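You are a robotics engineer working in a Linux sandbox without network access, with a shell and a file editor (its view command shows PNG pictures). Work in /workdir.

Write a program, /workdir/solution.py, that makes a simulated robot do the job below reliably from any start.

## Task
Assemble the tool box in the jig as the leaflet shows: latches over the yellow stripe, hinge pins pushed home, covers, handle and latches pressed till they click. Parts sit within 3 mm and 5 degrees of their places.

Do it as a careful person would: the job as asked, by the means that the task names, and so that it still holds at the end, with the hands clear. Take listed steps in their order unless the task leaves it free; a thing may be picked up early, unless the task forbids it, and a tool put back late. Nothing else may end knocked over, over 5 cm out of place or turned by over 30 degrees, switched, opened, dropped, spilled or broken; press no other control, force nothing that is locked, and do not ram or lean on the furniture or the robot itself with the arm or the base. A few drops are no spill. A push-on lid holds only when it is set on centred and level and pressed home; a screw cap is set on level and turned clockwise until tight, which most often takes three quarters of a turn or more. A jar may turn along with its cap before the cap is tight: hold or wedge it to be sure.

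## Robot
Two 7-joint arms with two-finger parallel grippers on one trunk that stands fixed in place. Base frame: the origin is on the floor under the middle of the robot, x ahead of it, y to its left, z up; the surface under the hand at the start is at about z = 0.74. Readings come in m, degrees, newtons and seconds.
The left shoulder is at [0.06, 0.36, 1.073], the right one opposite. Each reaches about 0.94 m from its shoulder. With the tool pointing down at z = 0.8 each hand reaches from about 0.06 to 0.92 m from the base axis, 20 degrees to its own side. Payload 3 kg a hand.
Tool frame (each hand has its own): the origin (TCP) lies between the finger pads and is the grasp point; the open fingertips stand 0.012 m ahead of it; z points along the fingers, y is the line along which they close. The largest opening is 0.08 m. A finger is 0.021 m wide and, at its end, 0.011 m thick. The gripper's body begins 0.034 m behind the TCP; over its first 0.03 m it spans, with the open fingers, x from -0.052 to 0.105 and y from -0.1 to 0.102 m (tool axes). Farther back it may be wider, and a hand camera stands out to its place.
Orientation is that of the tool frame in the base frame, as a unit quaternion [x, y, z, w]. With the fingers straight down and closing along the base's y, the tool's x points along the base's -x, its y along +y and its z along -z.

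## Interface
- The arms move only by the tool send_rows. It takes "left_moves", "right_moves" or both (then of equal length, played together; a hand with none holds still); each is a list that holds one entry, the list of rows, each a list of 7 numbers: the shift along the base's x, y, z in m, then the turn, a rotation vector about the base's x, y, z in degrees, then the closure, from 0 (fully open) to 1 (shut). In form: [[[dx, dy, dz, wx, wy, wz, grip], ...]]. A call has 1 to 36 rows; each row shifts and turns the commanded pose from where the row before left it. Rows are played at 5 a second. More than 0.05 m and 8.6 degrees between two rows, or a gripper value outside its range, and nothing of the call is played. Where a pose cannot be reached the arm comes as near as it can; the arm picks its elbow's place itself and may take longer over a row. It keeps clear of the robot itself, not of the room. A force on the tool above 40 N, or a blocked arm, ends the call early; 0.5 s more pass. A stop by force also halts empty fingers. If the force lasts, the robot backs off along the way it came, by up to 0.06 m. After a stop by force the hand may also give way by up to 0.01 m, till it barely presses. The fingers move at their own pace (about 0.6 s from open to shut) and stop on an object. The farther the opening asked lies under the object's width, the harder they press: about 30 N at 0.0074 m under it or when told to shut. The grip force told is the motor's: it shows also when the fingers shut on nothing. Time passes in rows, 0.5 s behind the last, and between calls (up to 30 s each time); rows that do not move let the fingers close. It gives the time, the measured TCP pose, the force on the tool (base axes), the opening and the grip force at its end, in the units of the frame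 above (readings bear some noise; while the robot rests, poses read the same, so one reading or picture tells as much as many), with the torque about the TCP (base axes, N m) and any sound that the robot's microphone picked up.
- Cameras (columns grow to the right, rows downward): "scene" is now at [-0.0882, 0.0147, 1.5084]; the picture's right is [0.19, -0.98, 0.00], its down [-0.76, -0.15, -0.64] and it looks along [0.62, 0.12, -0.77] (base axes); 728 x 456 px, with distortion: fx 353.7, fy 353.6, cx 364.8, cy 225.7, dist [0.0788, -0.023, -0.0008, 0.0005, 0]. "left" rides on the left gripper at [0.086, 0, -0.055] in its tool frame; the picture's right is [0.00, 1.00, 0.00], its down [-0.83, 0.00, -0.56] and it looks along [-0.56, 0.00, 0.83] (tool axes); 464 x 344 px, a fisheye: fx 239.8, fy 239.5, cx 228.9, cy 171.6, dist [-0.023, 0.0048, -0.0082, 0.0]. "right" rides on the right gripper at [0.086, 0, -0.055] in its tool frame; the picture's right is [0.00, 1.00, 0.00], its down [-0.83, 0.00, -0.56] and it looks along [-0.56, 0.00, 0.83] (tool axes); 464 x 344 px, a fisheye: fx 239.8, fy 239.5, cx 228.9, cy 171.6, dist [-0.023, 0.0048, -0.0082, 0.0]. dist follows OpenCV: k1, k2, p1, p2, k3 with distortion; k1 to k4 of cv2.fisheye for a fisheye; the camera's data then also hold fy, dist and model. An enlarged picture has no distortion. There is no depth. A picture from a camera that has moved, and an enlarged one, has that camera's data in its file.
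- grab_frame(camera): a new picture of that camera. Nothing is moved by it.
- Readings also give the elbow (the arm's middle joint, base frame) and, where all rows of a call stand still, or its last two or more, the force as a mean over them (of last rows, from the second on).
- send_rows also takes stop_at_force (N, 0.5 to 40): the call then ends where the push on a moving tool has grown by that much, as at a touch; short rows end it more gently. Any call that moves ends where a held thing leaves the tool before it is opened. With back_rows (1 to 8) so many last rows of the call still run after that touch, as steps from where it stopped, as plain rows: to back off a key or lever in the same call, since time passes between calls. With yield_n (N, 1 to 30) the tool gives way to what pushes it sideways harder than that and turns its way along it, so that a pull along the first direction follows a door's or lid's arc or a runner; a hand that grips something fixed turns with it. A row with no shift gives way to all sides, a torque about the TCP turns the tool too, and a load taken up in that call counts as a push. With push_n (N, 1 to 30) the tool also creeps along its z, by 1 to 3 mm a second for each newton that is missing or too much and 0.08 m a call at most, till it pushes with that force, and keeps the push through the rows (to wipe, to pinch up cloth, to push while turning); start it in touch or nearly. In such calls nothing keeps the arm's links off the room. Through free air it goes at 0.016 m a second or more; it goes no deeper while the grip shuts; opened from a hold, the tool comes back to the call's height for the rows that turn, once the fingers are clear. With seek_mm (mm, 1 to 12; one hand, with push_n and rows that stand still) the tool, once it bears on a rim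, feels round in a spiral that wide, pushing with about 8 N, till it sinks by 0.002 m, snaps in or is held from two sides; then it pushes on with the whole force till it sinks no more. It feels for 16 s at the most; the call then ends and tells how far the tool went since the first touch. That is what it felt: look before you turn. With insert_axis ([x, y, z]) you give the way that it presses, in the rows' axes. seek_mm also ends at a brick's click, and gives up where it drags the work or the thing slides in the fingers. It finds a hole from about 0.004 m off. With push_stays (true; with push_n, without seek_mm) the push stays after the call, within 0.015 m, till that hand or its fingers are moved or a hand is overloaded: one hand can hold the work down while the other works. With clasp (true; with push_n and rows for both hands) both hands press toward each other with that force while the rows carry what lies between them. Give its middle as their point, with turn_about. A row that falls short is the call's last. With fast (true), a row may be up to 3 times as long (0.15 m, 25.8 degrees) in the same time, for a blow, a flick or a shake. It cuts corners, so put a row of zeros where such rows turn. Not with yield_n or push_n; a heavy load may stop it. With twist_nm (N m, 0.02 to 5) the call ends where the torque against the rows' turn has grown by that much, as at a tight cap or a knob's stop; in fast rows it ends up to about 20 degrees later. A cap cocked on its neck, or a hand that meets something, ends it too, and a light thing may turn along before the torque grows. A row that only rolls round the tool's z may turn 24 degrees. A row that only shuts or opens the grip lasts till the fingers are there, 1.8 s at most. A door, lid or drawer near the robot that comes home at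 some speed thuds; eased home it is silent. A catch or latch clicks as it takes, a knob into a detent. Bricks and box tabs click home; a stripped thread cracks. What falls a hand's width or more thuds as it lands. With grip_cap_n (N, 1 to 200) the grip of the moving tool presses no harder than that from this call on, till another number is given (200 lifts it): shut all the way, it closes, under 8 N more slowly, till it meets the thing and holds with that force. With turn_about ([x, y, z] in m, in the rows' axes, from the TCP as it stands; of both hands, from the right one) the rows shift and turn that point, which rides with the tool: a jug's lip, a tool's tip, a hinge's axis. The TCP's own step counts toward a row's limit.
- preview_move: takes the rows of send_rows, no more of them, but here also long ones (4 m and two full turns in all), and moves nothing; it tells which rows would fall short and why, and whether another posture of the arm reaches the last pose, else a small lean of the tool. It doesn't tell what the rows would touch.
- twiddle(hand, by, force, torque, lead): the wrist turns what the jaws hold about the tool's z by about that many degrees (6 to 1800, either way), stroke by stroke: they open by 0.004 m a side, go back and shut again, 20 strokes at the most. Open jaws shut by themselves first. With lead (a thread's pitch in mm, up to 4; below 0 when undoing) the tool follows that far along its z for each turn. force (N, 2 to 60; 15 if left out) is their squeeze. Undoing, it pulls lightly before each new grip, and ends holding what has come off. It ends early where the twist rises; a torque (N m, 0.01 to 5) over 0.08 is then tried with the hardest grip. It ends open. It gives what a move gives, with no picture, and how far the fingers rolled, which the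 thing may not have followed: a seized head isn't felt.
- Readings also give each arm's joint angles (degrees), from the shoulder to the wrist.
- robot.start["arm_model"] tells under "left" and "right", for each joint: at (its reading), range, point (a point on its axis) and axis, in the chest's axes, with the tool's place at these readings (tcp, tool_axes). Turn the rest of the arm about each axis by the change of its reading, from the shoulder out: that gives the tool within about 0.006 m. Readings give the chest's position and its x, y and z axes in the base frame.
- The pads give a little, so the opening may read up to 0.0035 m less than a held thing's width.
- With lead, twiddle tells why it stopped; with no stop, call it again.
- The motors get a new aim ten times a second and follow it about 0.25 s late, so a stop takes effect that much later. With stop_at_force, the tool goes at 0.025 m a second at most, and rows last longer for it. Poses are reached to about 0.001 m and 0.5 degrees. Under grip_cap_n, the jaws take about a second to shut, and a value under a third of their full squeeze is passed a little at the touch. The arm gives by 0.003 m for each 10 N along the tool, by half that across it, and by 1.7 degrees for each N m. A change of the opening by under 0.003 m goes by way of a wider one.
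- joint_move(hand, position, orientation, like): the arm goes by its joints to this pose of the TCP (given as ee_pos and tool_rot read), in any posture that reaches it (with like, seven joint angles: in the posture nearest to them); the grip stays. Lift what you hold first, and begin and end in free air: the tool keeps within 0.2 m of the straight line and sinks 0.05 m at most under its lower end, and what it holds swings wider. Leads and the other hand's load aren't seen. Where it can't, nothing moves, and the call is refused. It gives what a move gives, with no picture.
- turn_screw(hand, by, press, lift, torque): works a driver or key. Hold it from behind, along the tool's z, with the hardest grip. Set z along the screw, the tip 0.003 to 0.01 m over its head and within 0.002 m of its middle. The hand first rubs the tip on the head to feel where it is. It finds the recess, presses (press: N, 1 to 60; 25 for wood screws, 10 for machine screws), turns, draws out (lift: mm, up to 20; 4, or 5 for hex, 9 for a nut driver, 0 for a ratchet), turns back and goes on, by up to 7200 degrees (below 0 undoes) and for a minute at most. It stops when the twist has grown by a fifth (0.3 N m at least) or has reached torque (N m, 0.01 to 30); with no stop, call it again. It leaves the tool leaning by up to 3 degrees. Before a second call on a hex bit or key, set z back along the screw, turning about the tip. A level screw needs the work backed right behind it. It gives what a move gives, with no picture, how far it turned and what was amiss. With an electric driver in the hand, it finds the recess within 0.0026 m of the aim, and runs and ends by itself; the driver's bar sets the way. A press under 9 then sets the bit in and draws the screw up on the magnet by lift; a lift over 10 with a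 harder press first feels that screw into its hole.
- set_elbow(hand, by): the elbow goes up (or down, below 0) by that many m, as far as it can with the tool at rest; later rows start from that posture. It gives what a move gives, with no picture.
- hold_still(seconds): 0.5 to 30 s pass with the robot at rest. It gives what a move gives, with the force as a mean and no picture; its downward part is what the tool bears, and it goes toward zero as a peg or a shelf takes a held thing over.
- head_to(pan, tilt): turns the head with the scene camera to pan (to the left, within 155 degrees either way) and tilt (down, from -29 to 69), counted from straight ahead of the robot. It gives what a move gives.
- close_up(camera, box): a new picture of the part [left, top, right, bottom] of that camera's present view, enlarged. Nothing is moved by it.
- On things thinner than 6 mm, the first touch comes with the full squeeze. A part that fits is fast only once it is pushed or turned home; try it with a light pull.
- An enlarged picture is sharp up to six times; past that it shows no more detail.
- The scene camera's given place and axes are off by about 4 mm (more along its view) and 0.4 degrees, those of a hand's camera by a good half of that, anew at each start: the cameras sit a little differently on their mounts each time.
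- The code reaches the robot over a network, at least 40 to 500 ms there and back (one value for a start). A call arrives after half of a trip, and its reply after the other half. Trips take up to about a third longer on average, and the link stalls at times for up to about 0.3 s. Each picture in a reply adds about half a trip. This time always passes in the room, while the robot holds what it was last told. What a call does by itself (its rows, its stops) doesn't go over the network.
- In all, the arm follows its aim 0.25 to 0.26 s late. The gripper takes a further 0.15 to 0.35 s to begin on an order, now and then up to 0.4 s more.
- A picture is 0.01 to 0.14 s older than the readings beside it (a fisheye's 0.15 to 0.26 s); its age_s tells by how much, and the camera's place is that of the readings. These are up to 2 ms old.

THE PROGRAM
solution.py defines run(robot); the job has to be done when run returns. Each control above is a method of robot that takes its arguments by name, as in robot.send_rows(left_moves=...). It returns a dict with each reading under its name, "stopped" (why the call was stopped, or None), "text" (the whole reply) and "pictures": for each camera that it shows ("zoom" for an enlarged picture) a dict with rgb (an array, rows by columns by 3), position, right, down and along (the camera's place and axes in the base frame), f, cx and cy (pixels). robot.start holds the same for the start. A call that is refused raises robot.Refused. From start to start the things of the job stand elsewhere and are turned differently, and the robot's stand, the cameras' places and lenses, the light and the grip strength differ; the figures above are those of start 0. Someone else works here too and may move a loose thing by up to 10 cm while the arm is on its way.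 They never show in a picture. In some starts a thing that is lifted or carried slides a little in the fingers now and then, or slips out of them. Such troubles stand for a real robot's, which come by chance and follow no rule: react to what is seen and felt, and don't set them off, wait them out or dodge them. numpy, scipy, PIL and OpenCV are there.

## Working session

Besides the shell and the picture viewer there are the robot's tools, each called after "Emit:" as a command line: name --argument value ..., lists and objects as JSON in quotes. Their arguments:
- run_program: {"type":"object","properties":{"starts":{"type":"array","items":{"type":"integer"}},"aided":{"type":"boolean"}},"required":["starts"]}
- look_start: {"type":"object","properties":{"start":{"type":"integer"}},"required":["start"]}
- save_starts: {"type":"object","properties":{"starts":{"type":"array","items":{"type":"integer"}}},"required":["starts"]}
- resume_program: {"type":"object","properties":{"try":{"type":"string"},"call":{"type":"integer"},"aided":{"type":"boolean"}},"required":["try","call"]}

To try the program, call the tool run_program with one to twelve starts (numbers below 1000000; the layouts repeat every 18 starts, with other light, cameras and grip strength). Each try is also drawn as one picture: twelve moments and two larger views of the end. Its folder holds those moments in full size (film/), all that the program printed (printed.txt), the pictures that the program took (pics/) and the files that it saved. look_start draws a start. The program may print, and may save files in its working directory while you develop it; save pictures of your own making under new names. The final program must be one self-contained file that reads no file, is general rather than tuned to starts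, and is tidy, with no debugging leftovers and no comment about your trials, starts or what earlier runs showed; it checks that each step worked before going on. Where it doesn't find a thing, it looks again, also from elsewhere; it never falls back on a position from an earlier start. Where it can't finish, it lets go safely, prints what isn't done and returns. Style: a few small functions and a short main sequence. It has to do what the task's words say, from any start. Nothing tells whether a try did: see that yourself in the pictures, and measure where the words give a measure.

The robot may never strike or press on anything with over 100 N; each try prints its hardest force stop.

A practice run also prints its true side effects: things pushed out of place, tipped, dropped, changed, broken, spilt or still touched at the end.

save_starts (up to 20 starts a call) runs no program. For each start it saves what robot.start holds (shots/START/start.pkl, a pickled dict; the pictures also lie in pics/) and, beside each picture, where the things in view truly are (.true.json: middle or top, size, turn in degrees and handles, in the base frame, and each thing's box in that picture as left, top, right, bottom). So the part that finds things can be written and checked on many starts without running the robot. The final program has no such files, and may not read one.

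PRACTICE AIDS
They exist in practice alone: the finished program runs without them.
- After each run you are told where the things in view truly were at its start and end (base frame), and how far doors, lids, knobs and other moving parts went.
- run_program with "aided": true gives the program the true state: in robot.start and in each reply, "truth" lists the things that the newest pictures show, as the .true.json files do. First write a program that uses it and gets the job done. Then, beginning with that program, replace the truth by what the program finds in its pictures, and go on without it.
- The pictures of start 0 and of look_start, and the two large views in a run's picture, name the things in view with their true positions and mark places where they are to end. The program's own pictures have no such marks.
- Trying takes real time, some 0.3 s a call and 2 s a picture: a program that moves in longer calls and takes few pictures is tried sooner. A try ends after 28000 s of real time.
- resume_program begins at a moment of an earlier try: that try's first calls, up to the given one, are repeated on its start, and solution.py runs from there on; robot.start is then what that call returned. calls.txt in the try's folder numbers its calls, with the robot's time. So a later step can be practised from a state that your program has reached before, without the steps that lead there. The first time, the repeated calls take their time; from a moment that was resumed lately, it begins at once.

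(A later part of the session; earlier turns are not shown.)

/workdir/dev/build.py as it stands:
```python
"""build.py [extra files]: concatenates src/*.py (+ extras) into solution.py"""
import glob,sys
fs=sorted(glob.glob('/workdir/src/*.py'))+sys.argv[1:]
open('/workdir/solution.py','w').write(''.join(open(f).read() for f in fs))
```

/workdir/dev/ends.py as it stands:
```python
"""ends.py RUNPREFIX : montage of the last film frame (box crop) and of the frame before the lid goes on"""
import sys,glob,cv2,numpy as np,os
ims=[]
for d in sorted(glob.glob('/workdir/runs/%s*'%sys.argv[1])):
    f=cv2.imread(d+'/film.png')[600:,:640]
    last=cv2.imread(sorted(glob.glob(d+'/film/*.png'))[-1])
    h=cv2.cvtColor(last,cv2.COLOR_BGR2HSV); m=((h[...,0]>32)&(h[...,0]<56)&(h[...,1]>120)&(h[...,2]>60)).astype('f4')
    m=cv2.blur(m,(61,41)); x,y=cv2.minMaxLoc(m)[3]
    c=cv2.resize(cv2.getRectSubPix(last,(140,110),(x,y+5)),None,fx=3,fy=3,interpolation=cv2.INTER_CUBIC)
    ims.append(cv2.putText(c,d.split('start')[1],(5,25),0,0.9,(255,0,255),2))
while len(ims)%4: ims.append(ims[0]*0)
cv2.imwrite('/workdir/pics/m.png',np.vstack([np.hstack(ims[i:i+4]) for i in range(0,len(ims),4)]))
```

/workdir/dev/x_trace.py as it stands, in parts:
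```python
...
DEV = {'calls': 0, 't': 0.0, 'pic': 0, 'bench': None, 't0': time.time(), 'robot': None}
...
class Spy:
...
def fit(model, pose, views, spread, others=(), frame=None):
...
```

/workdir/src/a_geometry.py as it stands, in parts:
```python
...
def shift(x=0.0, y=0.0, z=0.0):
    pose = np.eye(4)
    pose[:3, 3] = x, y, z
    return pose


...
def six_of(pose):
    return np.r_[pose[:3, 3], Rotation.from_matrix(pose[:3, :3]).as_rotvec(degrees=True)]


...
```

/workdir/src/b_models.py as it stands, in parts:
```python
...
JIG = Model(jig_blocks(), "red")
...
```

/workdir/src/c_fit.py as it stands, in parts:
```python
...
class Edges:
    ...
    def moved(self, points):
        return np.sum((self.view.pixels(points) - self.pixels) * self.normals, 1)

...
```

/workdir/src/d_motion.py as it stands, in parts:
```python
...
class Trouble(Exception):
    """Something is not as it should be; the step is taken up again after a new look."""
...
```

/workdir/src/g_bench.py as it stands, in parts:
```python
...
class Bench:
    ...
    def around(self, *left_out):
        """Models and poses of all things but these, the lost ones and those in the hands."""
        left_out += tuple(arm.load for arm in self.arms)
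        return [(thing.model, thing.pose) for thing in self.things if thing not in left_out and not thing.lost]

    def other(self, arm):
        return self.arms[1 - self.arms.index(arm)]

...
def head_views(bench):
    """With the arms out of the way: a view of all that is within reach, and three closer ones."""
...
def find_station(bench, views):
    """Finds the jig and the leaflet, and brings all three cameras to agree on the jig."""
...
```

```bash
cd /workdir; grep -n "^def \|^class " src/g_bench.py src/e_find.py | head -60; sed -n '/^def find_jig/,/^def [a-z_]*(/p' src/*.py; sed -n '/^def calibrate/,/^def refit_stands/p' src/g_bench.py | head -130
```

```text
src/g_bench.py:6:class Thing:
src/g_bench.py:24:class Bench:
src/g_bench.py:69:def cheapest(options, default=None):
src/g_bench.py:73:def shapes(arm, tool):
src/g_bench.py:79:def lowest(placed):
src/g_bench.py:83:def raised(arm, tool, floor):
src/g_bench.py:87:def way_to(bench, arm, goal):
src/g_bench.py:106:def travel(bench, arm, goal):
src/g_bench.py:114:def park(bench, *arms):
src/g_bench.py:120:def viewpoint(bench, arm, point, spin, distance):
src/g_bench.py:136:def study(bench, point, radius, distance):
src/g_bench.py:152:def head_views(bench):
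src/g_bench.py:164:def calibrate(bench):
src/g_bench.py:196:def find_station(bench, views):
src/g_bench.py:216:def find_pin_block(bench, views):
src/g_bench.py:228:def find_rail(bench, views):
src/g_bench.py:236:def find_parts(bench, kind, views):
src/g_bench.py:248:def first_survey(bench, views):
src/g_bench.py:262:def places_to_look(bench, part, views):
src/g_bench.py:275:def refit_stands(bench):
src/g_bench.py:285:def search(bench, part, views):
src/g_bench.py:299:def new_survey(bench, views):
src/e_find.py:6:def silhouette(view, placed, corner=(0, 0), size=None):
src/e_find.py:16:def grown(mask, by):
src/e_find.py:20:def upright_frame(model, pose):
src/e_find.py:25:class Evidence:
src/e_find.py:77:def resting(model, rotations, span=360, height=TABLE_Z):
src/e_find.py:83:def find_jig(view):
src/e_find.py:96:def sharpest(views, model, pose):
src/e_find.py:104:def refit(model, pose, views, known, spread=3.0):
src/e_find.py:113:def find(model, rests, views, known, allowed, least=0.6):
src/e_find.py:125:def scan(model, pose, view, known, moves):
src/e_find.py:134:def gatherings(model, views, known, around, reach):
src/e_find.py:152:def attitudes(twins, fine):
src/e_find.py:162:def overlay(evidence, pose, reach, lying=False):
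src/e_find.py:181:def distinct(kind, scored, count):
src/e_find.py:191:def likely_poses(kind, views, known, point, lying, fine):
src/e_find.py:211:def laid(model, pose):
src/e_find.py:216:def swivelled(model, pose, yaw):
src/e_find.py:221:def best_of(scored):
src/e_find.py:225:def levelled(model, pose):
src/e_find.py:233:def judged(model, pose, views, known, spreads):
src/e_find.py:242:def unsupported(model, pose, known):
src/e_find.py:247:def examine(kind, views, known, point, expected):
def find_jig(view):
    """The jig's rough pose: a long, narrow yellow patch with the red blocks beside it."""
    blocks, found = Evidence(view, JIG, []), [(0.0, None)]
    for contour in cv2.findContours(np.uint8(view.likeness("yellow") > 0.4), cv2.RETR_LIST, cv2.CHAIN_APPROX_NONE)[0]:
        points = np.float32([view.ground(pixel, TABLE_Z + 12)[:2] for pixel in contour[:, 0]])
        middle, (length, width), angle = cv2.minAreaRect(points)
        if 50 < max(length, width) < 230 and min(length, width) < 30:
            for yaw, off in product((0, 180), (-4, 0, 4)):
                pose = shift(*middle, TABLE_Z + 12) @ turn(z=angle + 90 * (width > length) + yaw + off)
                found.append(blocks.slide(pose @ shift(y=-STRIPE.middle[1]), 80))
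    return max(found, key=lambda guess: guess[0])[1]


def sharpest(views, model, pose):
def calibrate(bench):
    """Fits the hand cameras' mounts and the jig's pose to views of the jig from several sides."""
    jig, shots = bench.named["jig"], []
    for arm in bench.arms:
        for spin, x, distance in ((-70, 0, 270), (0, -110, 190), (0, 110, 190), (70, 0, 270)):
            cost, tool = viewpoint(bench, arm, place_of(jig.pose, (x, -20, 0)), spin - 30 * arm.side, distance)
            if cost < np.inf:
                travel(bench, arm, tool)
                view = arm.look(jig.corners)
                found = fit(JIG, jig.pose, [view], (4, 4, 3, 0.5, 0.5, 1), bench.around(jig))
                edges = Edges(view, JIG, found.pose, bench.around(jig) + hand_in(view), 2)
                shots.append((bench.arms.index(arm), edges, found))
        park(bench, arm)
    shots = [(k, edges, found.pose, *edges.trust(2.0)) for k, edges, found in shots if found.outline > 0.3]
    spread = np.array([3, 3, 3, 0.4, 0.4, 0.4, 0.005] * 2 + [10, 10, 0.2, 0.03, 0.03, 1])

    def misfit(values):
        errors = [values / spread]
        for k, edges, pose, offsets, weights in shots:
            view, own = edges.view, values[7 * k:7 * k + 7]
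            seen = view.pose @ inv(view.pose @ nudge(own[:6])) @ jig.pose @ nudge(values[14:]) @ inv(pose)
            pixels = view.centre + (view.pixels(place_of(seen, edges.points)) - view.centre) * (1 + own[6])
            errors.append((np.sum((pixels - edges.pixels) * edges.normals, 1) - offsets) * np.sqrt(weights))
        return np.concatenate(errors)

    values = least_squares(misfit, np.zeros(20), x_scale=spread, loss="soft_l1").x
    for arm, own in zip(bench.arms, values[:14].reshape(2, 7)):
        arm.mount, arm.zoom = arm.mount @ nudge(own[:6]), arm.zoom * (1 + own[6])
    for thing in bench.things[:3]:
        thing.pose = thing.pose @ nudge(values[14:] * (1, 1, 0, 0, 0, 1))


def find_station(bench, views):
    """Finds the jig and the leaflet, and brings all three cameras to agree on the jig."""
    pose = find_jig(views[0])
    if pose is None:
        raise Trouble("the jig is not in sight")
    pose = refit(JIG, pose, views, []).pose
    seen = fit(JIG, pose, [sharpest(views, JIG, pose)], (4, 4, 8, 0.02, 0.02, 1)).pose
    pose = shift(*pose[:2, 3], TABLE_Z + 12) @ turn(z=yaw_of(pose))
    jig, _, _ = (bench.add(model, pose) for model in (JIG, PLATE, STRIPE))
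    bench.named["jig"] = jig
    sheet = Evidence(views[0], LEAFLET, [])
    behind = sheet.guesses([bench.square()], 4, lambda at: 0 < place_of(inv(pose), at)[1] < 500)
    for _, guess in behind[:1]:
        bench.add(LEAFLET, fit(LEAFLET, guess, views[:1], (15, 15, 1, 0.3, 0.3, 4)).pose)
    calibrate(bench)
    bench.head_fix = jig.pose @ inv(seen)
    for view in views:
        view.pose = bench.head_fix @ view.pose


def find_pin_block(bench, views):
    """The dark block from which two red heads stand out, and the pins in it."""
    guesses = Evidence(views[0], PIN_BLOCK, bench.around()).guesses([bench.square()], 8, bench.on_table)
    fits = [refit(HEADS_IN_BLOCK, pose, views, bench.around(), 4) for _, pose in guesses]
    red = Evidence(views[2], HEADS_IN_BLOCK, bench.around())
    redness = [red.slide(found.pose, 2)[0] + found.outline for found in fits]
    if fits and max(redness) > 0.5:
        stand = bench.add(PIN_BLOCK, bench.square(fits[np.argmax(redness)].pose))
        for s in SIDES:
            bench.add(PIN, stand.pose @ shift(s * 22, -19, 25.8) @ turn(z=90), KINDS["pin"])


def find_rail(bench, views):
    """The grey rail, which stands in a row with the other stands."""
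    for row in [pose for model, pose in bench.around() if model is PIN_BLOCK]:
        moves = np.array(list(product(range(-330, 331, 3), range(-50, 51), [0]))) @ row[:3, :3].T
        pose = scan(RAIL, row, views[2], bench.around(), moves)
        bench.add(RAIL, bench.square(refit(RAIL, pose, views, bench.around(), 2).pose))


def find_parts(bench, kind, views):
    """Adds the parts of this kind to the bench; those that the views don't show count as lost."""
    rests = resting(kind.model, kind.rests, 360 // min(2, len(kind.twins)))
    if kind.model is DIVIDER:
        rests += [shift(z=4) @ bench.square()]
    if kind.model is LATCH:
        rests += [shift(z=66.4) @ bench.square() @ twin for twin in TWO_WAYS]
    for _ in range(sum(name == kind.name for name, _, _ in STEPS) - len(bench.of_kind(kind))):
        pose = find(kind.model, rests, views, bench.around(), bench.on_table)
        bench.add(kind.model, bench.square(bench.named["jig"].pose) if pose is None else pose, kind).lost = pose is None


def first_survey(bench, views):
    """Finds the parts and their stands, the large ones first."""
    for name in ("body", "lid", "yellow cup", "red cup", "cover", "holder", "divider", "handle"):
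        find_parts(bench, KINDS[name], views)
    dividers = [thing.pose for thing in bench.loose() if thing.model is DIVIDER]
    if len(dividers) == 2:
        bench.add(RACK, bench.square(np.mean(dividers, 0)))
    find_pin_block(bench, views)
    find_rail(bench, views)
    find_parts(bench, KINDS["latch"], views)
    spread = place_of(inv(bench.named["jig"].pose), np.vstack([thing.corners for thing in bench.things]))[:, :2]
    bench.extent = np.array([spread.min(0), np.minimum(spread.max(0), (np.inf, 200))])


def places_to_look(bench, part, views):
    """Where the head sees the part's colour, where the part was, and then all over the table; the nearest first."""
    spots = Evidence(views[0], part.kind.paint, bench.around()).spots(3, TABLE_Z + 15, bench.on_table)
    grid = place_of(bench.named["jig"].pose, list(product(range(-480, 481, 240), (-160, 90), [0])))
    points = [(np.linalg.norm((point - part.middle)[:2]) + extra, np.r_[point[:2], TABLE_Z + 20])
              for some, extra in ((spots, -130), ([part.middle], 0), (grid, 300)) for point in some]
    tried = []
    for _, point in sorted(points, key=lambda pair: pair[0]):
        if all(np.linalg.norm(point - other) > 100 for other in tried):
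            tried.append(point)
            yield point


def refit_stands(bench):
```

```bash
cd /workdir; for d in runs/03[0-4]_* runs/02[6-9]_*; do [ -f $d/log.txt ] || continue; n=$(grep -n -m1 calibrated $d/log.txt | cut -d: -f1); [ -z "$n" ] && continue; echo -n "$(basename $d): "; head -$n $d/log.txt | grep "fit JIG" | sed 's/.* q \([0-9.]*\) .*/\1/' | tr '\n' ' '; head -$n $d/log.txt | grep "fit JIG" | tail -1 | sed 's/.* d \(\[[^]]*\]\).*/\1/' | tr '\n' ' '; grep -m1 calibrated $d/log.txt | sed 's/np.float64//g; s/.*calibrated//' | cut -c1-125; done | tail -45; sed -n '/^def fit(/,/^def [a-z_]*(/p' src/c_fit.py
```

```text
032_start19: 0.97 0.97 0.97 0.98 0.98 0.97 0.98 0.96 [ 4.7 -5.   3.6  0.2  0.2 -0.4]  [([-1.42, -0.41, 1.07, 0.1, -0.08, -0.15], (0.9982)), ([0.23, -0.26, 2.89, 0.07, 0.47, 0.2], (1.0007))] [765.02, 99.78, 752.
032_start22: 0.96 0.89 0.93 0.98 0.98 0.94 0.95 0.98 [ 0.9 -2.8 -0.9 -0.  -0.1 -0.1]  [([1.41, 1.85, 5.36, 0.04, 0.06, 0.05], (1.002)), ([-1.42, 0.62, -0.19, -0.17, -0.24, -0.06], (1.0003))] [614.91, -50.3, 752
032_start23: 0.66 0.82 0.93 0.98 0.98 0.97 0.93 0.97 [-1.1 -8.5 -0.7 -0.1 -0.1 -0.3]  [([6.5, 0.16, 3.87, 0.27, -0.02, -0.16], (0.997)), ([-0.45, 2.63, 0.64, 0.02, -0.15, 0.13], (1.0011))] [665.18, -0.2, 752.0,
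032_start25: 0.98 0.95 0.94 0.98 0.98 0.97 0.97 0.98 [-6.8  0.4  2.1 -0.3  0.2  0.3]  [([-2.5, 3.72, 0.11, 0.02, -0.1, 0.04], (1.0019)), ([-0.09, -2.12, -0.04, 0.2, -0.17, 0.03], (1.0039))] [615.22, 49.9, 752.0
032_start29: 0.96 0.95 0.97 0.98 0.98 0.97 0.97 0.98 [-5.3  7.4  0.2  0.4  0.2  0.4]  [([-0.1, -1.69, -0.49, -0.15, 0.1, -0.04], (1.002)), ([-2.17, 0.2, 0.29, -0.19, 0.11, 0.37], (1.0016))] [615.18, 100.03, 752
032_start30: 0.98 0.96 0.97 0.98 0.98 0.97 0.98 0.98 [-4.6  2.5  3.   0.   0.1  0.1]  [([-3.35, 1.46, 5.21, -0.25, -0.18, 0.09], (1.0009)), ([-1.38, -3.0, 1.7, 0.09, 0.13, 0.17], (0.9994))] [615.07, 49.92, 752.
032_start46: 0.94 0.89 0.95 0.98 0.98 0.95 0.96 0.97 [ 0.6  0.8 -2.1  0.2  0.1 -0.1]  [([1.62, 0.5, 2.81, -0.21, 0.07, 0.01], (0.9987)), ([-0.62, 0.96, -2.69, -0.1, 0.27, 0.27], (1.0006))] [764.9, -100.0, 752.0
032_start50: 0.92 0.92 0.92 0.94 0.94 0.97 0.95 0.96 [-1.3 -5.7  4.1  0.2 -0.   0.3]  [([0.22, -1.48, -3.59, 0.15, 0.13, -0.11], (0.9998)), ([2.47, -0.1, 3.7, -0.27, 0.05, 0.06], (1.0006))] [714.97, -50.09, 752
033_start0: 0.98 0.97 0.95 0.98 0.98 0.97 0.98 0.97 [-6.  -6.9  0.7 -0.   0.  -0.2]  [([3.54, -0.92, -2.41, 0.19, -0.08, -0.16], (1.0006)), ([2.52, 0.32, 0.38, -0.06, -0.06, 0.09], (1.0014))] [615.07, 99.9, 75
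033_start1: 0.96 0.96 0.95 0.98 0.98 0.97 0.95 0.98 [-2.1 -1.1  0.7 -0.1 -0.  -0.1]  [([0.73, -1.61, -4.35, -0.15, -0.12, -0.01], (1.0009)), ([0.76, 0.52, 2.34, 0.09, -0.19, -0.25], (0.9994))] [765.17, 100.05,
033_start2: 0.97 0.98 0.93 0.98 0.98 0.95 0.97 0.97 [ 1.2  0.6  1.9  0.   0.1 -0.2]  [([-2.0, -1.92, -1.03, 0.22, 0.12, -0.0], (0.9981)), ([1.37, -1.94, 0.81, 0.01, 0.13, -0.04], (1.0005))] [614.96, -0.03, 752
033_start3: 0.97 0.92 0.96 0.98 0.98 0.97 0.94 0.98 [ 3.  12.4 -0.4  0.1  0.1 -0. ]  [([2.93, 0.81, -1.98, 0.2, 0.08, 0.04], (0.9993)), ([-0.18, 1.01, 0.77, -0.11, 0.2, 0.01], (1.0005))] [714.93, -0.34, 752.0,
033_start32: 0.91 0.91 0.84 0.94 0.94 0.97 0.91 0.93 [ 2.6 -6.4  4.   0.1  0.1 -0.3]  [([0.54, 0.64, 7.45, -0.25, -0.01, -0.03], (0.9984)), ([1.17, -2.69, 3.88, -0.04, 0.11, -0.06], (0.9979))] [714.93, -49.7, 7
033_start4: 0.95 0.97 0.95 0.98 0.98 0.97 0.96 0.97 [-2.4 11.7 -1.7  0.3  0.1  0. ]  [([-1.16, 0.58, -3.67, 0.2, -0.0, -0.08], (1.0022)), ([-0.52, 0.56, -1.75, -0.25, 0.28, -0.12], (1.003))] [615.0, -50.05, 75
033_start5: 0.96 0.98 0.97 0.98 0.98 0.96 0.97 0.92 [ 1.4 -6.8 -3.   0.2  0.  -0.7]  [([-1.57, -0.73, -0.07, 0.09, -0.17, -0.34], (0.9982)), ([-1.98, 1.39, -2.78, -0.15, 0.28, -0.18], (1.0031))] [665.03, -0.19
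033_start50: 0.93 0.92 0.91 0.95 0.94 0.97 0.95 0.96 [-1.2 -5.7  4.2  0.2 -0.   0.3]  [([0.02, -2.7, -1.98, 0.06, 0.14, -0.08], (0.9972)), ([2.29, -1.0, 4.73, -0.31, 0.1, 0.1], (1.0007))] [714.93, -50.13, 752.0
033_start6: 0.95 0.97 0.97 0.98 0.98 0.95 0.96 0.97 [ 1.8 11.2  1.1 -0.1  0.1 -0.2]  [([0.78, 1.82, 2.49, 0.01, 0.04, -0.03], (1.0006)), ([0.52, 1.09, 1.07, 0.1, -0.27, 0.11], (1.0047))] [665.1, -50.13, 752.0,
033_start7: 0.94 0.98 0.93 0.98 0.98 0.95 0.90 0.96 [ 5.9 -1.6 -3.8  0.4  0.2 -0.3]  [([-0.94, -1.97, -2.71, -0.02, 0.41, -0.1], (1.0024)), ([-0.52, 3.76, -2.06, -0.01, 0.39, 0.05], (1.0003))] [615.18, 49.93, 
033_start8: 0.95 0.92 0.94 0.98 0.96 0.95 0.95 0.96 [ 1.9 -0.2 -3.6  0.1 -0.1 -0.5]  [([3.89, 0.75, 0.2, 0.04, -0.28, 0.02], (0.9975)), ([1.92, 0.51, -4.14, -0.15, -0.02, -0.18], (1.0014))] [765.0, -0.17, 752.
033_start9: 0.97 0.94 0.97 0.98 0.98 0.97 0.97 0.98 [-4.6 -2.4 -0.5 -0.  -0.1  0.3]  [([-2.99, 0.9, 1.11, 0.04, 0.22, 0.18], (1.0013)), ([0.55, -0.24, -1.57, -0.07, -0.22, -0.04], (1.0034))] [714.93, 99.81, 75
034_start54: 0.98 0.96 0.97 0.98 0.98 0.97 0.97 0.97 [ 0.5 -7.4  5.8 -0.2  0.  -0.2]  [([-3.04, 3.75, -0.38, -0.15, -0.18, 0.13], (1.0048)), ([-1.45, -0.29, 5.99, 0.08, -0.22, 0.13], (1.0004))] [615.13, 99.73, 
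034_start56: 0.98 0.97 0.94 0.98 0.98 0.96 0.97 0.98 [ 8.7  1.   0.6 -0.   0.1  0.1]  [([2.43, -0.16, 0.62, -0.27, -0.13, -0.2], (1.0001)), ([1.17, 2.43, 2.33, 0.13, -0.03, 0.17], (0.9991))] [614.94, -0.14, 752
034_start57: 0.96 0.97 0.96 0.98 0.98 0.97 0.98 0.97 [-7.1 -0.7  1.6  0.3  0.1  0.4]  [([-1.64, 0.59, 2.25, 0.31, 0.25, 0.02], (0.9991)), ([1.48, -3.75, 0.34, -0.17, 0.04, 0.16], (1.0007))] [714.91, -0.29, 752.
034_start60: 0.96 0.95 0.95 0.97 0.98 0.96 0.91 0.95 [ 9.6  2.6  2.3 -0.   0.1 -0.3]  [([0.74, 1.03, -7.18, -0.03, -0.17, -0.14], (0.9993)), ([1.77, -1.41, 1.23, 0.16, -0.06, -0.2], (1.0011))] [665.12, -50.1, 7
034_start62: 0.95 0.96 0.95 0.98 0.98 0.97 0.95 0.98 [ 9.3  1.   2.9 -0.  -0.2  0.1]  [([-0.59, -0.51, -2.61, 0.16, -0.23, -0.14], (0.9972)), ([-1.29, -1.4, 1.82, -0.12, -0.19, -0.05], (1.0043))] [764.95, -0.2,
034_start63: 0.93 0.96 0.96 0.98 0.98 0.95 0.98 0.97 [ 7.9  2.6 -1.7  0.1  0.1 -0.5]  [([0.05, -1.77, -3.83, 0.03, 0.18, 0.31], (1.0008)), ([1.38, 1.05, -0.92, 0.08, 0.06, 0.03], (0.9983))] [715.13, 99.82, 752.
034_start64: 0.96 0.93 0.92 0.98 0.98 0.96 0.95 0.96 [ 1.5 -5.6  1.2  0.1  0.1 -0.3]  [([2.76, -1.32, -2.29, 0.48, 0.41, 0.2], (0.9965)), ([-1.39, 0.44, 3.63, -0.03, 0.28, -0.15], (0.9977))] [765.06, -100.11, 7
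034_start67: 0.97 0.96 0.97 0.98 0.98 0.97 0.92 0.96 [3.  2.2 3.6 0.5 0.3 0. ]  [([0.89, -1.99, -0.96, -0.0, -0.13, -0.05], (1.0002)), ([-0.37, 0.14, 3.3, -0.18, 0.49, 0.3], (1.0034))] [715.1, 49.94, 752.
034_start68: 0.91 0.92 0.89 0.94 0.95 0.96 0.93 0.93 [-2.1 -0.1 -2.5  0.1  0.1 -0. ]  [([-2.19, 1.29, 3.38, 0.15, -0.19, 0.14], (0.9983)), ([-0.08, -0.73, -3.39, 0.15, 0.03, -0.01], (0.9987))] [715.05, -49.81, 
034_start69: 0.97 0.93 0.97 0.98 0.98 0.93 0.98 0.95 [-6.9 -6.3  1.8  0.1  0.5  0.1]  [([1.42, 2.04, 0.68, 0.04, -0.17, -0.07], (1.0014)), ([-0.59, 1.49, 1.91, 0.47, 0.02, 0.15], (1.0011))] [664.88, -49.92, 752
034_start70: 0.97 0.96 0.95 0.97 0.98 0.96 0.94 0.95 [ 1.4  3.8  0.8  0.1 -0.1 -0.2]  [([0.18, 3.0, -3.34, -0.09, -0.1, -0.32], (1.0008)), ([-0.41, -0.25, 1.86, -0.21, 0.08, -0.08], (0.9996))] [715.16, -100.12,
034_start71: 0.97 0.95 0.95 0.98 0.98 0.76 0.70 0.97 [  7.7 -13.7   0.8  -0.    0.1  -0.1]  [([-0.26, -1.27, -3.11, -0.09, -0.05, 0.26], (1.0)), ([-1.35, 0.13, 1.67, 0.06, -0.03, -0.33], (1.0032))] [665.13, -50.07, 7
029_start18: 0.95 0.95 0.97 0.98 0.98 0.97 0.97 0.95 [ 0.6  9.6  1.5 -0.  -0.  -0.1]  [([1.13, 2.4, 3.88, 0.24, 0.13, 0.27], (1.0016)), ([2.5, 0.69, 1.98, 0.01, -0.03, 0.07], (1.0006))] [615.03, 99.83, 752.0, -
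029_start20: 0.96 0.91 0.94 0.98 0.98 0.94 0.91 0.97 [-3.5  0.1  4.9  0.1 -0.  -0.2]  [([2.74, -0.65, 0.52, -0.03, 0.24, -0.18], (1.0039)), ([-1.96, 1.22, 6.77, -0.17, -0.0, -0.09], (1.0023))] [614.93, -0.07, 7
029_start24: 0.97 0.98 0.97 0.98 0.98 0.95 0.95 0.96 [ 4.4 -1.8  2.8  0.1  0.2  0.4]  [([0.7, 0.14, -1.29, 0.17, 0.01, -0.19], (1.0006)), ([-1.14, -0.14, 2.11, 0.32, -0.09, 0.2], (1.0034))] [665.26, -50.2, 752.
029_start26: 0.93 0.98 0.96 0.98 0.98 0.97 0.97 0.98 [ 3.4  1.9  1.6  0.2  0.2 -0.6]  [([-0.56, -0.54, -3.5, 0.25, 0.07, -0.07], (1.0018)), ([-0.08, 0.8, 2.09, -0.06, 0.14, -0.15], (0.9996))] [765.06, 0.12, 752
029_start28: 0.97 0.97 0.91 0.98 0.98 0.95 0.95 0.96 [ 6.4  2.9 -1.6  0.1  0.1 -0.2]  [([-1.57, 1.15, -1.43, -0.08, 0.11, 0.1], (1.0002)), ([2.46, 1.9, -0.81, -0.12, 0.01, 0.04], (0.9997))] [764.8, -100.17, 752
029_start32: 0.90 0.85 0.88 0.94 0.94 0.97 0.91 0.92 [ 2.3 -6.3  3.9  0.2  0.1 -0.3]  [([0.89, 1.28, 6.49, -0.15, -0.13, -0.13], (1.0021)), ([0.64, -2.43, 2.99, -0.04, 0.24, 0.03], (0.9989))] [714.85, -49.97, 7
029_start33: 0.96 0.96 0.96 0.98 0.98 0.97 0.96 0.97 [-1.  -1.2  0.5  0.   0.   0.1]  [([2.5, 0.36, -2.8, -0.12, -0.17, 0.04], (0.9986)), ([2.02, 1.55, 1.11, 0.0, -0.07, -0.11], (1.0027))] [664.87, -50.05, 752.
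029_start39: 0.95 0.97 0.97 0.98 0.97 0.95 0.93 0.96 [-4.4 -0.3 -4.2  0.2  0.1  0.5]  [([-0.23, 0.5, -0.63, 0.33, 0.03, -0.01], (1.0007)), ([-2.86, 1.66, -4.89, 0.14, -0.04, 0.28], (1.0023))] [715.01, -0.11, 75
def fit(model, pose, views, spread, others=(), frame=None):
    """Fits a model that lies within about the spread (along and about the frame's axes) of this pose.

    Gives the pose, the shares of the outline and of the inner edges that the pictures show there, and their number."""
    spread = np.maximum(spread, 1e-3)
    frame = pose @ shift(*model.middle) if frame is None else frame
    total, reach = np.zeros(6), 2.5 * (spread[:3].max() + np.radians(spread[3:].max()) * model.radius)

    def edges_at(reach):
        at = frame @ nudge(total) @ inv(frame) @ pose
        found = [Edges(v, model, at, [*others, *hand_in(v)], reach) for v in views]
        return at, [e for e in found if len(e.kind) >= 6]

    for narrow in (1.0, 0.35):
        at, edge_sets = edges_at(reach * narrow)
        if edge_sets and reach * narrow > 1.5:
            total += best_nudge(edge_sets, frame @ shift(*total[:3]), spread * narrow)
    for blur in (3.0, 2.0, 1.5, 1.5):
        at, edge_sets = edges_at(2.0)
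        normal, pull = np.diag(spread ** -2.0), -total / spread ** 2
        for e in edge_sets:
            slope, (offsets, weights) = e.slopes(frame @ shift(*total[:3])), e.trust(blur * max(1, e.scale / 4))
            weights = weights / max(1, (e.scale / 3) ** 2)
            normal, pull = normal + slope.T @ (slope * weights[:, None]), pull + slope.T @ (offsets * weights)
        total += np.linalg.solve(normal, pull)
    at, edge_sets = edges_at(2.0)
    return Fit(at, shown(edge_sets, True), shown(edge_sets, False), sum(e.matched().sum() for e in edge_sets))


def better(found, other, margin):
```

```bash
cd /workdir; python - <<'E'
p='src/g_bench.py'; s=open(p).read()
def sub(a,b):
    global s
    assert s.count(a)==1,a
    s=s.replace(a,b)
sub('''def calibrate(bench):
''','''def jig_in(bench, view):
    """Fits the jig in a hand's view; if it is not where the head placed it, it is sought around there and moved."""
    def fit_from(move):
        return fit(JIG, shift(*move) @ jig.pose, [view], (4, 4, 3, 0.5, 0.5, 1), bench.around(jig))

    jig, plain = bench.named["jig"], 0.8
    found = fit_from((0, 0))
    if found.outline > plain:
        return found
    found = max([found, *map(fit_from, product(range(-30, 31, 12), repeat=2))], key=lambda other: other.outline)
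    move = (found.pose - jig.pose)[:2, 3] * (found.outline > plain)
    for thing in bench.things[:3]:
        thing.pose = shift(*move) @ thing.pose
    return found


def calibrate(bench):
''')
sub('''                found = fit(JIG, jig.pose, [view], (4, 4, 3, 0.5, 0.5, 1), bench.around(jig))
                edges''','''                found = jig_in(bench, view)
                edges''')
sub('''in shots if found.outline > 0.3]
''','''in shots if found.outline > 0.6]
    if not shots:
        raise Trouble("the hands' cameras do not find the jig")
''')
open(p,'w').write(s)
E
cat > dev/x_cal.py <<'E'
_whole_run = run
_jig_in = jig_in
def jig_in(bench, view):
    DEV['quiet'], t = True, time.time(); r = _jig_in(bench, view); DEV['quiet'] = False
    print('jig q %.2f' % r.outline, r.pose[:2, 3], 'real %.1f' % (time.time() - t)); return r
def run(robot):
    if not robot.start.get('truth'):
        return _whole_run(robot)
    bench = Bench(Spy(robot))
    find_station(bench, head_views(bench))
    print('JIG', six_of(bench.named['jig'].pose).round(2).tolist(), 'real %d' % (time.time() - DEV['t0']))
E
python dev/build.py dev/x_trace.py dev/x_cal.py; grep -h "END real" runs/03[34]_*/log.txt | awk '{printf "%s ", $NF}'; echo; grep -h -m1 "=== assemble body" runs/034_*/log.txt | awk '{printf "%s ", $NF}'; echo
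```

```text
654 614 647 687 649 615 654 654 658 659 644 673 1491 1915 1967 1726 2213 1944 1821 1660 2725 1758 1697 
566 609 544 601 608 605 599 572 589 565 598 589 
```

Emit:
run_program --starts '[73,71,23,91]' --aided true

```text
start 73: the program ran to its end; ended at 62 s after 50 calls; force stops 0; side effects: none; picture: runs/042_start73/film.png
truly, at the start (base frame, m): tool box body middle [0.891, 0.481, 0.784], turned 36.0 degrees; small box lid middle [0.841, -0.314, 0.756], turned -116.0 degrees; divider middle [0.588, 0.287, 0.772], turned -90.0 degrees; divider middle [0.588, 0.243, 0.772], turned -90.0 degrees; parts cup middle [0.594, 0.492, 0.769], turned -5.0 degrees; parts cup middle [0.536, 0.384, 0.769], turned 159.0 degrees; parts cup middle [0.549, 0.597, 0.769], turned 14.0 degrees; parts cup middle [0.658, 0.396, 0.769], turned -90.0 degrees; hinge pin middle [0.575, 0.182, 0.765], turned -90.0 degrees; bit holder middle [0.623, -0.108, 0.747], turned -86.0 degrees; hinge pin middle [0.575, 0.138, 0.765], turned -90.0 degrees; bit holder middle [0.597, -0.162, 0.747], turned -88.0 degrees; compartment cover middle [0.571, -0.224, 0.75], turned -86.0 degrees; clip latch middle [0.642, 0.336, 0.747], turned 88.0 degrees; compartment cover middle [0.608, -0.352, 0.75], turned -102.0 degrees; clip latch middle [0.519, -0.061, 0.75], turned 160.0 degrees
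truly, at the end (base frame, m): tool box body middle [0.891, 0.481, 0.784], turned 36.0 degrees; small box lid middle [0.841, -0.314, 0.756], turned -116.0 degrees; divider middle [0.588, 0.287, 0.772], turned -90.0 degrees; divider middle [0.588, 0.243, 0.772], turned -90.0 degrees; parts cup middle [0.594, 0.492, 0.769], turned -5.0 degrees; parts cup middle [0.536, 0.384, 0.769], turned 159.0 degrees; parts cup middle [0.549, 0.597, 0.769], turned 14.0 degrees; parts cup middle [0.658, 0.396, 0.769], turned -90.0 degrees; hinge pin middle [0.575, 0.182, 0.765], turned -90.0 degrees; bit holder middle [0.623, -0.108, 0.747], turned -86.0 degrees; hinge pin middle [0.575, 0.138, 0.765], turned -90.0 degrees; bit holder middle [0.597, -0.162, 0.747], turned -88.0 degrees; compartment cover middle [0.571, -0.224, 0.75], turned -86.0 degrees; clip latch middle [0.642, 0.336, 0.747], turned 88.0 degrees; compartment cover middle [0.608, -0.352, 0.75], turned -102.0 degrees; clip latch middle [0.519, -0.061, 0.75], turned 160.0 degrees
jig q 0.96 [766.6 101.8] real 2.2
jig q 0.97 [763.6 101.9] real 0.1
jig q 0.97 [763.4 102.4] real 0.0
jig q 0.98 [762.4  99.9] real 0.1
jig q 0.98 [764.1 101.2] real 0.1
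jig q 0.95 [763.3 100. ] real 0.0
jig q 0.93 [763.1  99.5] real 0.1
jig q 0.96 [765.4  98.6] real 0.1
JIG [765.03, 100.0, 752.0, 0.0, 0.0, -89.98] real 71

start 71: the program ran to its end; ended at 61 s after 49 calls; force stops 0; side effects: none; picture: runs/042_start71/film.png
truly, at the start (base frame, m): tool box body middle [0.805, 0.333, 0.784], turned -177.0 degrees; small box lid middle [0.715, -0.452, 0.756], turned -81.0 degrees; divider middle [0.488, 0.137, 0.772], turned -90.0 degrees; divider middle [0.488, 0.093, 0.772], turned -90.0 degrees; parts cup middle [0.608, 0.23, 0.769], turned 90.0 degrees; parts cup middle [0.532, 0.492, 0.769], turned 165.0 degrees; parts cup middle [0.446, 0.359, 0.769], turned -107.0 degrees; parts cup middle [0.481, 0.249, 0.769], turned -150.0 degrees; hinge pin middle [0.475, 0.032, 0.765], turned -90.0 degrees; bit holder middle [0.421, -0.017, 0.747], turned -142.0 degrees; hinge pin middle [0.475, -0.012, 0.765], turned -90.0 degrees; bit holder middle [0.464, -0.556, 0.747], turned -87.0 degrees; compartment cover middle [0.468, -0.388, 0.75], turned -88.0 degrees; clip latch middle [0.78, -0.211, 0.753], turned 29.0 degrees; compartment cover middle [0.524, -0.483, 0.75], turned -84.0 degrees; clip latch middle [0.56, -0.3, 0.747], turned -125.0 degrees
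truly, at the end (base frame, m): tool box body middle [0.805, 0.333, 0.784], turned -177.0 degrees; small box lid middle [0.715, -0.452, 0.756], turned -81.0 degrees; divider middle [0.488, 0.137, 0.772], turned -90.0 degrees; divider middle [0.488, 0.093, 0.772], turned -90.0 degrees; parts cup middle [0.608, 0.23, 0.769], turned 90.0 degrees; parts cup middle [0.532, 0.492, 0.769], turned 165.0 degrees; parts cup middle [0.446, 0.359, 0.769], turned -107.0 degrees; parts cup middle [0.481, 0.249, 0.769], turned -150.0 degrees; hinge pin middle [0.475, 0.032, 0.765], turned -90.0 degrees; bit holder middle [0.421, -0.017, 0.747], turned -142.0 degrees; hinge pin middle [0.475, -0.012, 0.765], turned -90.0 degrees; bit holder middle [0.464, -0.556, 0.747], turned -87.0 degrees; compartment cover middle [0.468, -0.388, 0.75], turned -88.0 degrees; clip latch middle [0.78, -0.211, 0.753], turned 29.0 degrees; compartment cover middle [0.524, -0.483, 0.75], turned -84.0 degrees; clip latch middle [0.56, -0.3, 0.747], turned -125.0 degrees
jig q 0.98 [664.  -51.7] real 0.1
jig q 0.97 [667.1 -52.1] real 0.1
jig q 0.94 [666.4 -52.7] real 0.0
jig q 0.98 [667.2 -49.9] real 0.1
jig q 0.98 [664.1 -47.6] real 0.1
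jig q 0.94 [662.5 -50.8] real 0.0
jig q 0.95 [662.7 -49.9] real 0.1
jig q 0.97 [664.4 -52.3] real 0.1
JIG [665.11, -49.99, 752.0, -0.0, -0.0, -90.04] real 70

start 23: the program ran to its end; ended at 62 s after 48 calls; force stops 0; side effects: none; picture: runs/042_start23/film.png
truly, at the start (base frame, m): tool box body middle [0.76, 0.347, 0.784], turned 169.0 degrees; small box lid middle [0.705, -0.356, 0.756], turned 92.0 degrees; divider middle [0.488, 0.187, 0.772], turned -90.0 degrees; divider middle [0.488, 0.143, 0.772], turned -90.0 degrees; parts cup middle [0.538, 0.534, 0.769], turned -101.0 degrees; parts cup middle [0.445, 0.303, 0.769], turned -104.0 degrees; parts cup middle [0.54, 0.423, 0.769], turned -92.0 degrees; parts cup middle [0.566, 0.291, 0.769], turned -89.0 degrees; hinge pin middle [0.475, 0.082, 0.765], turned -90.0 degrees; bit holder middle [0.522, -0.201, 0.747], turned -86.0 degrees; hinge pin middle [0.475, 0.038, 0.765], turned -90.0 degrees; bit holder middle [0.491, -0.254, 0.747], turned -90.0 degrees; compartment cover middle [0.485, -0.342, 0.75], turned -81.0 degrees; clip latch middle [0.53, 0.029, 0.747], turned 3.0 degrees; compartment cover middle [0.53, -0.5, 0.75], turned -35.0 degrees; clip latch middle [0.41, -0.219, 0.747], turned -5.0 degrees
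truly, at the end (base frame, m): tool box body middle [0.76, 0.347, 0.784], turned 169.0 degrees; small box lid middle [0.705, -0.356, 0.756], turned 92.0 degrees; divider middle [0.488, 0.187, 0.772], turned -90.0 degrees; divider middle [0.488, 0.143, 0.772], turned -90.0 degrees; parts cup middle [0.538, 0.534, 0.769], turned -101.0 degrees; parts cup middle [0.445, 0.303, 0.769], turned -104.0 degrees; parts cup middle [0.54, 0.423, 0.769], turned -92.0 degrees; parts cup middle [0.566, 0.291, 0.769], turned -89.0 degrees; hinge pin middle [0.475, 0.082, 0.765], turned -90.0 degrees; bit holder middle [0.522, -0.201, 0.747], turned -86.0 degrees; hinge pin middle [0.475, 0.038, 0.765], turned -90.0 degrees; bit holder middle [0.491, -0.254, 0.747], turned -90.0 degrees; compartment cover middle [0.485, -0.342, 0.75], turned -81.0 degrees; clip latch middle [0.53, 0.029, 0.747], turned 3.0 degrees; compartment cover middle [0.53, -0.5, 0.75], turned -35.0 degrees; clip latch middle [0.41, -0.219, 0.747], turned -5.0 degrees
jig q 0.97 [660.4   4.7] real 2.1
jig q 0.89 [658.7  -3.6] real 0.1
jig q 0.97 [658.6  -1.6] real 0.1
jig q 0.98 [665.3  -6.7] real 0.1
jig q 0.98 [662.4   1.2] real 0.1
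jig q 0.96 [663.7  -1.8] real 0.0
jig q 0.93 [662.9  -1.9] real 0.1
jig q 0.98 [666.2  -2.5] real 0.1
JIG [664.93, -0.02, 752.0, 0.0, 0.0, -89.98] real 72

start 91: the program ran to its end; ended at 81 s after 50 calls; force stops 0; side effects: none; picture: runs/042_start91/film.png
truly, at the start (base frame, m): tool box body middle [0.891, 0.481, 0.784], turned 36.0 degrees; small box lid middle [0.841, -0.314, 0.756], turned -116.0 degrees; divider middle [0.588, 0.287, 0.772], turned -90.0 degrees; divider middle [0.588, 0.243, 0.772], turned -90.0 degrees; parts cup middle [0.595, 0.492, 0.769], turned -5.0 degrees; parts cup middle [0.536, 0.384, 0.769], turned 159.0 degrees; parts cup middle [0.549, 0.597, 0.769], turned 14.0 degrees; parts cup middle [0.658, 0.396, 0.769], turned -90.0 degrees; hinge pin middle [0.575, 0.182, 0.765], turned -90.0 degrees; bit holder middle [0.623, -0.108, 0.747], turned -86.0 degrees; hinge pin middle [0.575, 0.138, 0.765], turned -90.0 degrees; bit holder middle [0.597, -0.162, 0.747], turned -88.0 degrees; compartment cover middle [0.571, -0.225, 0.75], turned -86.0 degrees; clip latch middle [0.642, 0.336, 0.747], turned 88.0 degrees; compartment cover middle [0.608, -0.352, 0.75], turned -102.0 degrees; clip latch middle [0.519, -0.061, 0.75], turned 160.0 degrees
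truly, at the end (base frame, m): tool box body middle [0.891, 0.481, 0.784], turned 36.0 degrees; small box lid middle [0.841, -0.314, 0.756], turned -116.0 degrees; divider middle [0.588, 0.287, 0.772], turned -90.0 degrees; divider middle [0.588, 0.243, 0.772], turned -90.0 degrees; parts cup middle [0.595, 0.492, 0.769], turned -5.0 degrees; parts cup middle [0.536, 0.384, 0.769], turned 159.0 degrees; parts cup middle [0.549, 0.597, 0.769], turned 14.0 degrees; parts cup middle [0.658, 0.396, 0.769], turned -90.0 degrees; hinge pin middle [0.575, 0.182, 0.765], turned -90.0 degrees; bit holder middle [0.623, -0.108, 0.747], turned -86.0 degrees; hinge pin middle [0.575, 0.138, 0.765], turned -90.0 degrees; bit holder middle [0.597, -0.162, 0.747], turned -88.0 degrees; compartment cover middle [0.571, -0.225, 0.75], turned -86.0 degrees; clip latch middle [0.642, 0.336, 0.747], turned 88.0 degrees; compartment cover middle [0.608, -0.352, 0.75], turned -102.0 degrees; clip latch middle [0.519, -0.061, 0.75], turned 160.0 degrees
jig q 0.95 [767.4 100.4] real 0.2
jig q 0.95 [764.5 102.1] real 0.1
jig q 0.95 [766.2 101.9] real 0.0
jig q 0.98 [763.  100.4] real 0.1
jig q 0.98 [764.9  98.8] real 0.1
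jig q 0.96 [765.6 100.4] real 0.0
jig q 0.95 [766.4  99.4] real 0.1
jig q 0.98 [766.4 101.1] real 0.1
JIG [765.0, 99.91, 752.0, 0.0, 0.0, -89.97] real 81
```

```bash
cd /workdir; grep -H calibrated runs/042_*/log.txt | sed 's/np.float64//g'
```

```text
runs/042_start23/log.txt: 48   62.3 calibrated [([6.51, -0.38, 2.39, 0.2, 0.07, -0.15], (1.0034)), ([0.43, 2.26, 0.68, -0.08, -0.24, -0.03], (1.0006))] [664.93, -0.02, 752.0, 0.0, 0.0, -89.98]
runs/042_start71/log.txt: 49   60.7 calibrated [([-0.05, -0.58, -5.29, -0.21, -0.06, 0.45], (1.0034)), ([-1.35, 1.68, 0.74, 0.14, -0.12, -0.16], (1.0018))] [665.11, -49.99, 752.0, -0.0, -0.0, -90.04]
runs/042_start73/log.txt: 50   61.6 calibrated [([0.37, 1.34, 2.07, 0.07, -0.2, 0.06], (1.0044)), ([-1.53, 1.84, 0.13, 0.13, 0.06, 0.17], (1.0018))] [765.03, 100.0, 752.0, 0.0, 0.0, -89.98]
runs/042_start91/log.txt: 50   80.8 calibrated [([-1.84, 3.16, -1.11, 0.07, 0.13, -0.16], (1.0001)), ([-0.52, 0.55, -1.64, -0.11, 0.39, 0.1], (1.001))] [765.0, 99.91, 752.0, 0.0, 0.0, -89.97]
```

```bash
cd /workdir; python dev/build.py; cp solution.py keep/solution_final.py
T=$(date -u -d '12:38:00' +%s)
cat > dev/x_guard.py <<E
_getattr = Spy.__getattr__
def _guarded(s, name):
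    if $T < time.time() < $T + 600:
        raise TimeoutError('practice time is up')
    return _getattr(s, name)
Spy.__getattr__ = _guarded
E
python dev/build.py dev/x_trace.py dev/x_guard.py; python -c "import solution" && tail -7 solution.py; stat -c '%y %n' runs/042_*/log.txt
```

```text
    return [s for t, s in load_states(run) if s['calls'] <= call][-1]
_getattr = Spy.__getattr__
def _guarded(s, name):
    if 1797943080 < time.time() < 1797943080 + 600:
        raise TimeoutError('practice time is up')
    return _getattr(s, name)
Spy.__getattr__ = _guarded
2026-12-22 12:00:20.341162702 +0000 runs/042_start23/log.txt
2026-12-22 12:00:18.124077966 +0000 runs/042_start71/log.txt
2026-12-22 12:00:19.221618151 +0000 runs/042_start73/log.txt
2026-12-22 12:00:28.104122934 +0000 runs/042_start91/log.txt
```

Emit:
run_program --starts '[73,100]'

```text
start 73: the program ran to its end; ended at 1070 s after 698 calls; force stops 0; side effects: none; picture: runs/043_start73/film.png
truly, at the start (base frame, m): tool box body middle [0.891, 0.481, 0.784], turned 36.0 degrees; small box lid middle [0.841, -0.314, 0.756], turned -116.0 degrees; divider middle [0.588, 0.287, 0.772], turned -90.0 degrees; divider middle [0.588, 0.243, 0.772], turned -90.0 degrees; parts cup middle [0.594, 0.492, 0.769], turned -5.0 degrees; parts cup middle [0.536, 0.384, 0.769], turned 159.0 degrees; parts cup middle [0.549, 0.597, 0.769], turned 14.0 degrees; parts cup middle [0.658, 0.396, 0.769], turned -90.0 degrees; hinge pin middle [0.575, 0.182, 0.765], turned -90.0 degrees; bit holder middle [0.623, -0.108, 0.747], turned -86.0 degrees; hinge pin middle [0.575, 0.138, 0.765], turned -90.0 degrees; bit holder middle [0.597, -0.162, 0.747], turned -88.0 degrees; compartment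 cover middle [0.571, -0.224, 0.75], turned -86.0 degrees; clip latch middle [0.642, 0.336, 0.747], turned 88.0 degrees; compartment cover middle [0.608, -0.352, 0.75], turned -102.0 degrees; clip latch middle [0.519, -0.061, 0.75], turned 160.0 degrees
truly, at the end (base frame, m): tool box body middle [0.77, 0.101, 0.796], turned -90.0 degrees; small box lid middle [0.768, 0.101, 0.832], turned -90.0 degrees; divider middle [0.766, 0.057, 0.784], turned 90.0 degrees; divider middle [0.766, 0.143, 0.784], turned 90.0 degrees; parts cup middle [0.796, 0.187, 0.785], turned 91.0 degrees; parts cup middle [0.735, 0.187, 0.785], turned 90.0 degrees; parts cup middle [0.735, 0.013, 0.785], turned 90.0 degrees; parts cup middle [0.797, 0.013, 0.785], turned 90.0 degrees; hinge pin middle [0.84, 0.212, 0.832], turned -179.0 degrees; bit holder middle [0.765, 0.201, 0.833], turned -90.0 degrees; hinge pin middle [0.84, -0.01, 0.832], turned -1.0 degrees; bit holder middle [0.766, 0.001, 0.833], turned 90.0 degrees; compartment cover middle [0.766, 0.201, 0.854], turned -90.0 degrees; clip latch middle [0.693, 0.176, 0.832], turned -90.0 degrees; compartment cover middle [0.766, 0.001, 0.854], turned 90.0 degrees; clip latch middle [0.693, 0.026, 0.832], turned -89.0 degrees
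168 the body is not where it was

start 100: the program ran to its end; ended at 1633 s after 1035 calls; force stops 0; side effects: none; picture: runs/043_start100/film.png
truly, at the start (base frame, m): tool box body middle [0.802, 0.258, 0.784], turned -95.0 degrees; small box lid middle [0.772, -0.42, 0.756], turned -91.0 degrees; divider middle [0.588, 0.087, 0.772], turned -90.0 degrees; divider middle [0.588, 0.043, 0.772], turned -90.0 degrees; parts cup middle [0.57, 0.431, 0.769], turned -29.0 degrees; parts cup middle [0.546, 0.279, 0.769], turned 8.0 degrees; parts cup middle [0.647, 0.317, 0.769], turned -106.0 degrees; parts cup middle [0.645, 0.215, 0.769], turned -86.0 degrees; hinge pin middle [0.575, -0.018, 0.765], turned -90.0 degrees; bit holder middle [0.585, -0.302, 0.747], turned -108.0 degrees; hinge pin middle [0.575, -0.062, 0.765], turned -90.0 degrees; bit holder middle [0.59, -0.36, 0.747], turned -87.0 degrees; compartment cover middle [0.573, -0.438, 0.75], turned -104.0 degrees; clip latch middle [0.748, -0.266, 0.755], turned -89.0 degrees; compartment cover middle [0.657, -0.657, 0.75], turned 58.0 degrees; clip latch middle [0.513, -0.057, 0.747], turned -36.0 degrees
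truly, at the end (base frame, m): tool box body middle [0.769, -0.101, 0.796], turned -90.0 degrees; small box lid middle [0.768, -0.101, 0.832], turned -90.0 degrees; divider middle [0.766, -0.144, 0.784], turned -90.0 degrees; divider middle [0.766, -0.058, 0.784], turned 90.0 degrees; parts cup middle [0.736, -0.013, 0.785], turned 90.0 degrees; parts cup middle [0.796, -0.015, 0.785], turned -90.0 degrees; parts cup middle [0.735, -0.188, 0.785], turned 90.0 degrees; parts cup middle [0.796, -0.188, 0.785], turned -90.0 degrees; hinge pin middle [0.892, 0.033, 0.744], turned 84.0 degrees; bit holder middle [0.585, -0.302, 0.747], turned -108.0 degrees; hinge pin middle [0.84, 0.01, 0.831], turned 180.0 degrees; bit holder middle [0.59, -0.36, 0.747], turned -87.0 degrees; compartment cover middle [0.573, -0.438, 0.75], turned -104.0 degrees; clip latch middle [0.539, 0.162, 0.747], turned -90.0 degrees; compartment cover middle [0.657, -0.657, 0.75], turned 58.0 degrees; clip latch middle [0.72, 0.207, 0.747], turned -60.0 degrees
347 the red cup is not where it was
484 the pin does not sit in its place
558 the pin cannot be gripped
594 the pin cannot be gripped
628 the pin cannot be gripped
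664 the pin cannot be gripped
697 the pin cannot be gripped
729 the pin cannot be gripped
767 the pin cannot be gripped
802 the pin cannot be gripped
840 the pin cannot be gripped
878 the pin cannot be gripped
916 the pin cannot be gripped
954 the pin cannot be gripped
992 the pin cannot be gripped
1029 the pin cannot be gripped
Stopped because the pin cannot be gripped. Not done: pin, holder, holder, cover, cover, handle, latch, latch.
```

```bash
cd /workdir; python dev/build.py; cmp solution.py keep/solution_final.py && echo "clean final in place"; for d in runs/043_*; do echo $d; grep -c "=== assemble" $d/log.txt; grep -E "TROUBLE|END|thud|left the|Timeout" $d/log.txt | cut -c1-170; done; python dev/ends.py 043
```

```text
clean final in place
runs/043_start100
25
347  551.1 TROUBLE the red cup is not where it was
484  766.3 TROUBLE the pin does not sit in its place
558  890.9 TROUBLE the pin cannot be gripped
594  932.5 TROUBLE the pin cannot be gripped
628  985.5 TROUBLE the pin cannot be gripped
664 1039.9 TROUBLE the pin cannot be gripped
697 1091.6 TROUBLE the pin cannot be gripped
729 1144.6 TROUBLE the pin cannot be gripped
767 1200.9 TROUBLE the pin cannot be gripped
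802 1259.8 TROUBLE the pin cannot be gripped
840 1316.0 TROUBLE the pin cannot be gripped
878 1376.0 TROUBLE the pin cannot be gripped
916 1433.6 TROUBLE the pin cannot be gripped
954 1493.2 TROUBLE the pin cannot be gripped
992 1551.0 TROUBLE the pin cannot be gripped
1029 1610.0 TROUBLE the pin cannot be gripped
1035 1632.5 END real 1861
runs/043_start73
18
168  239.7 TROUBLE the body is not where it was
698 1069.9 END real 1262
```

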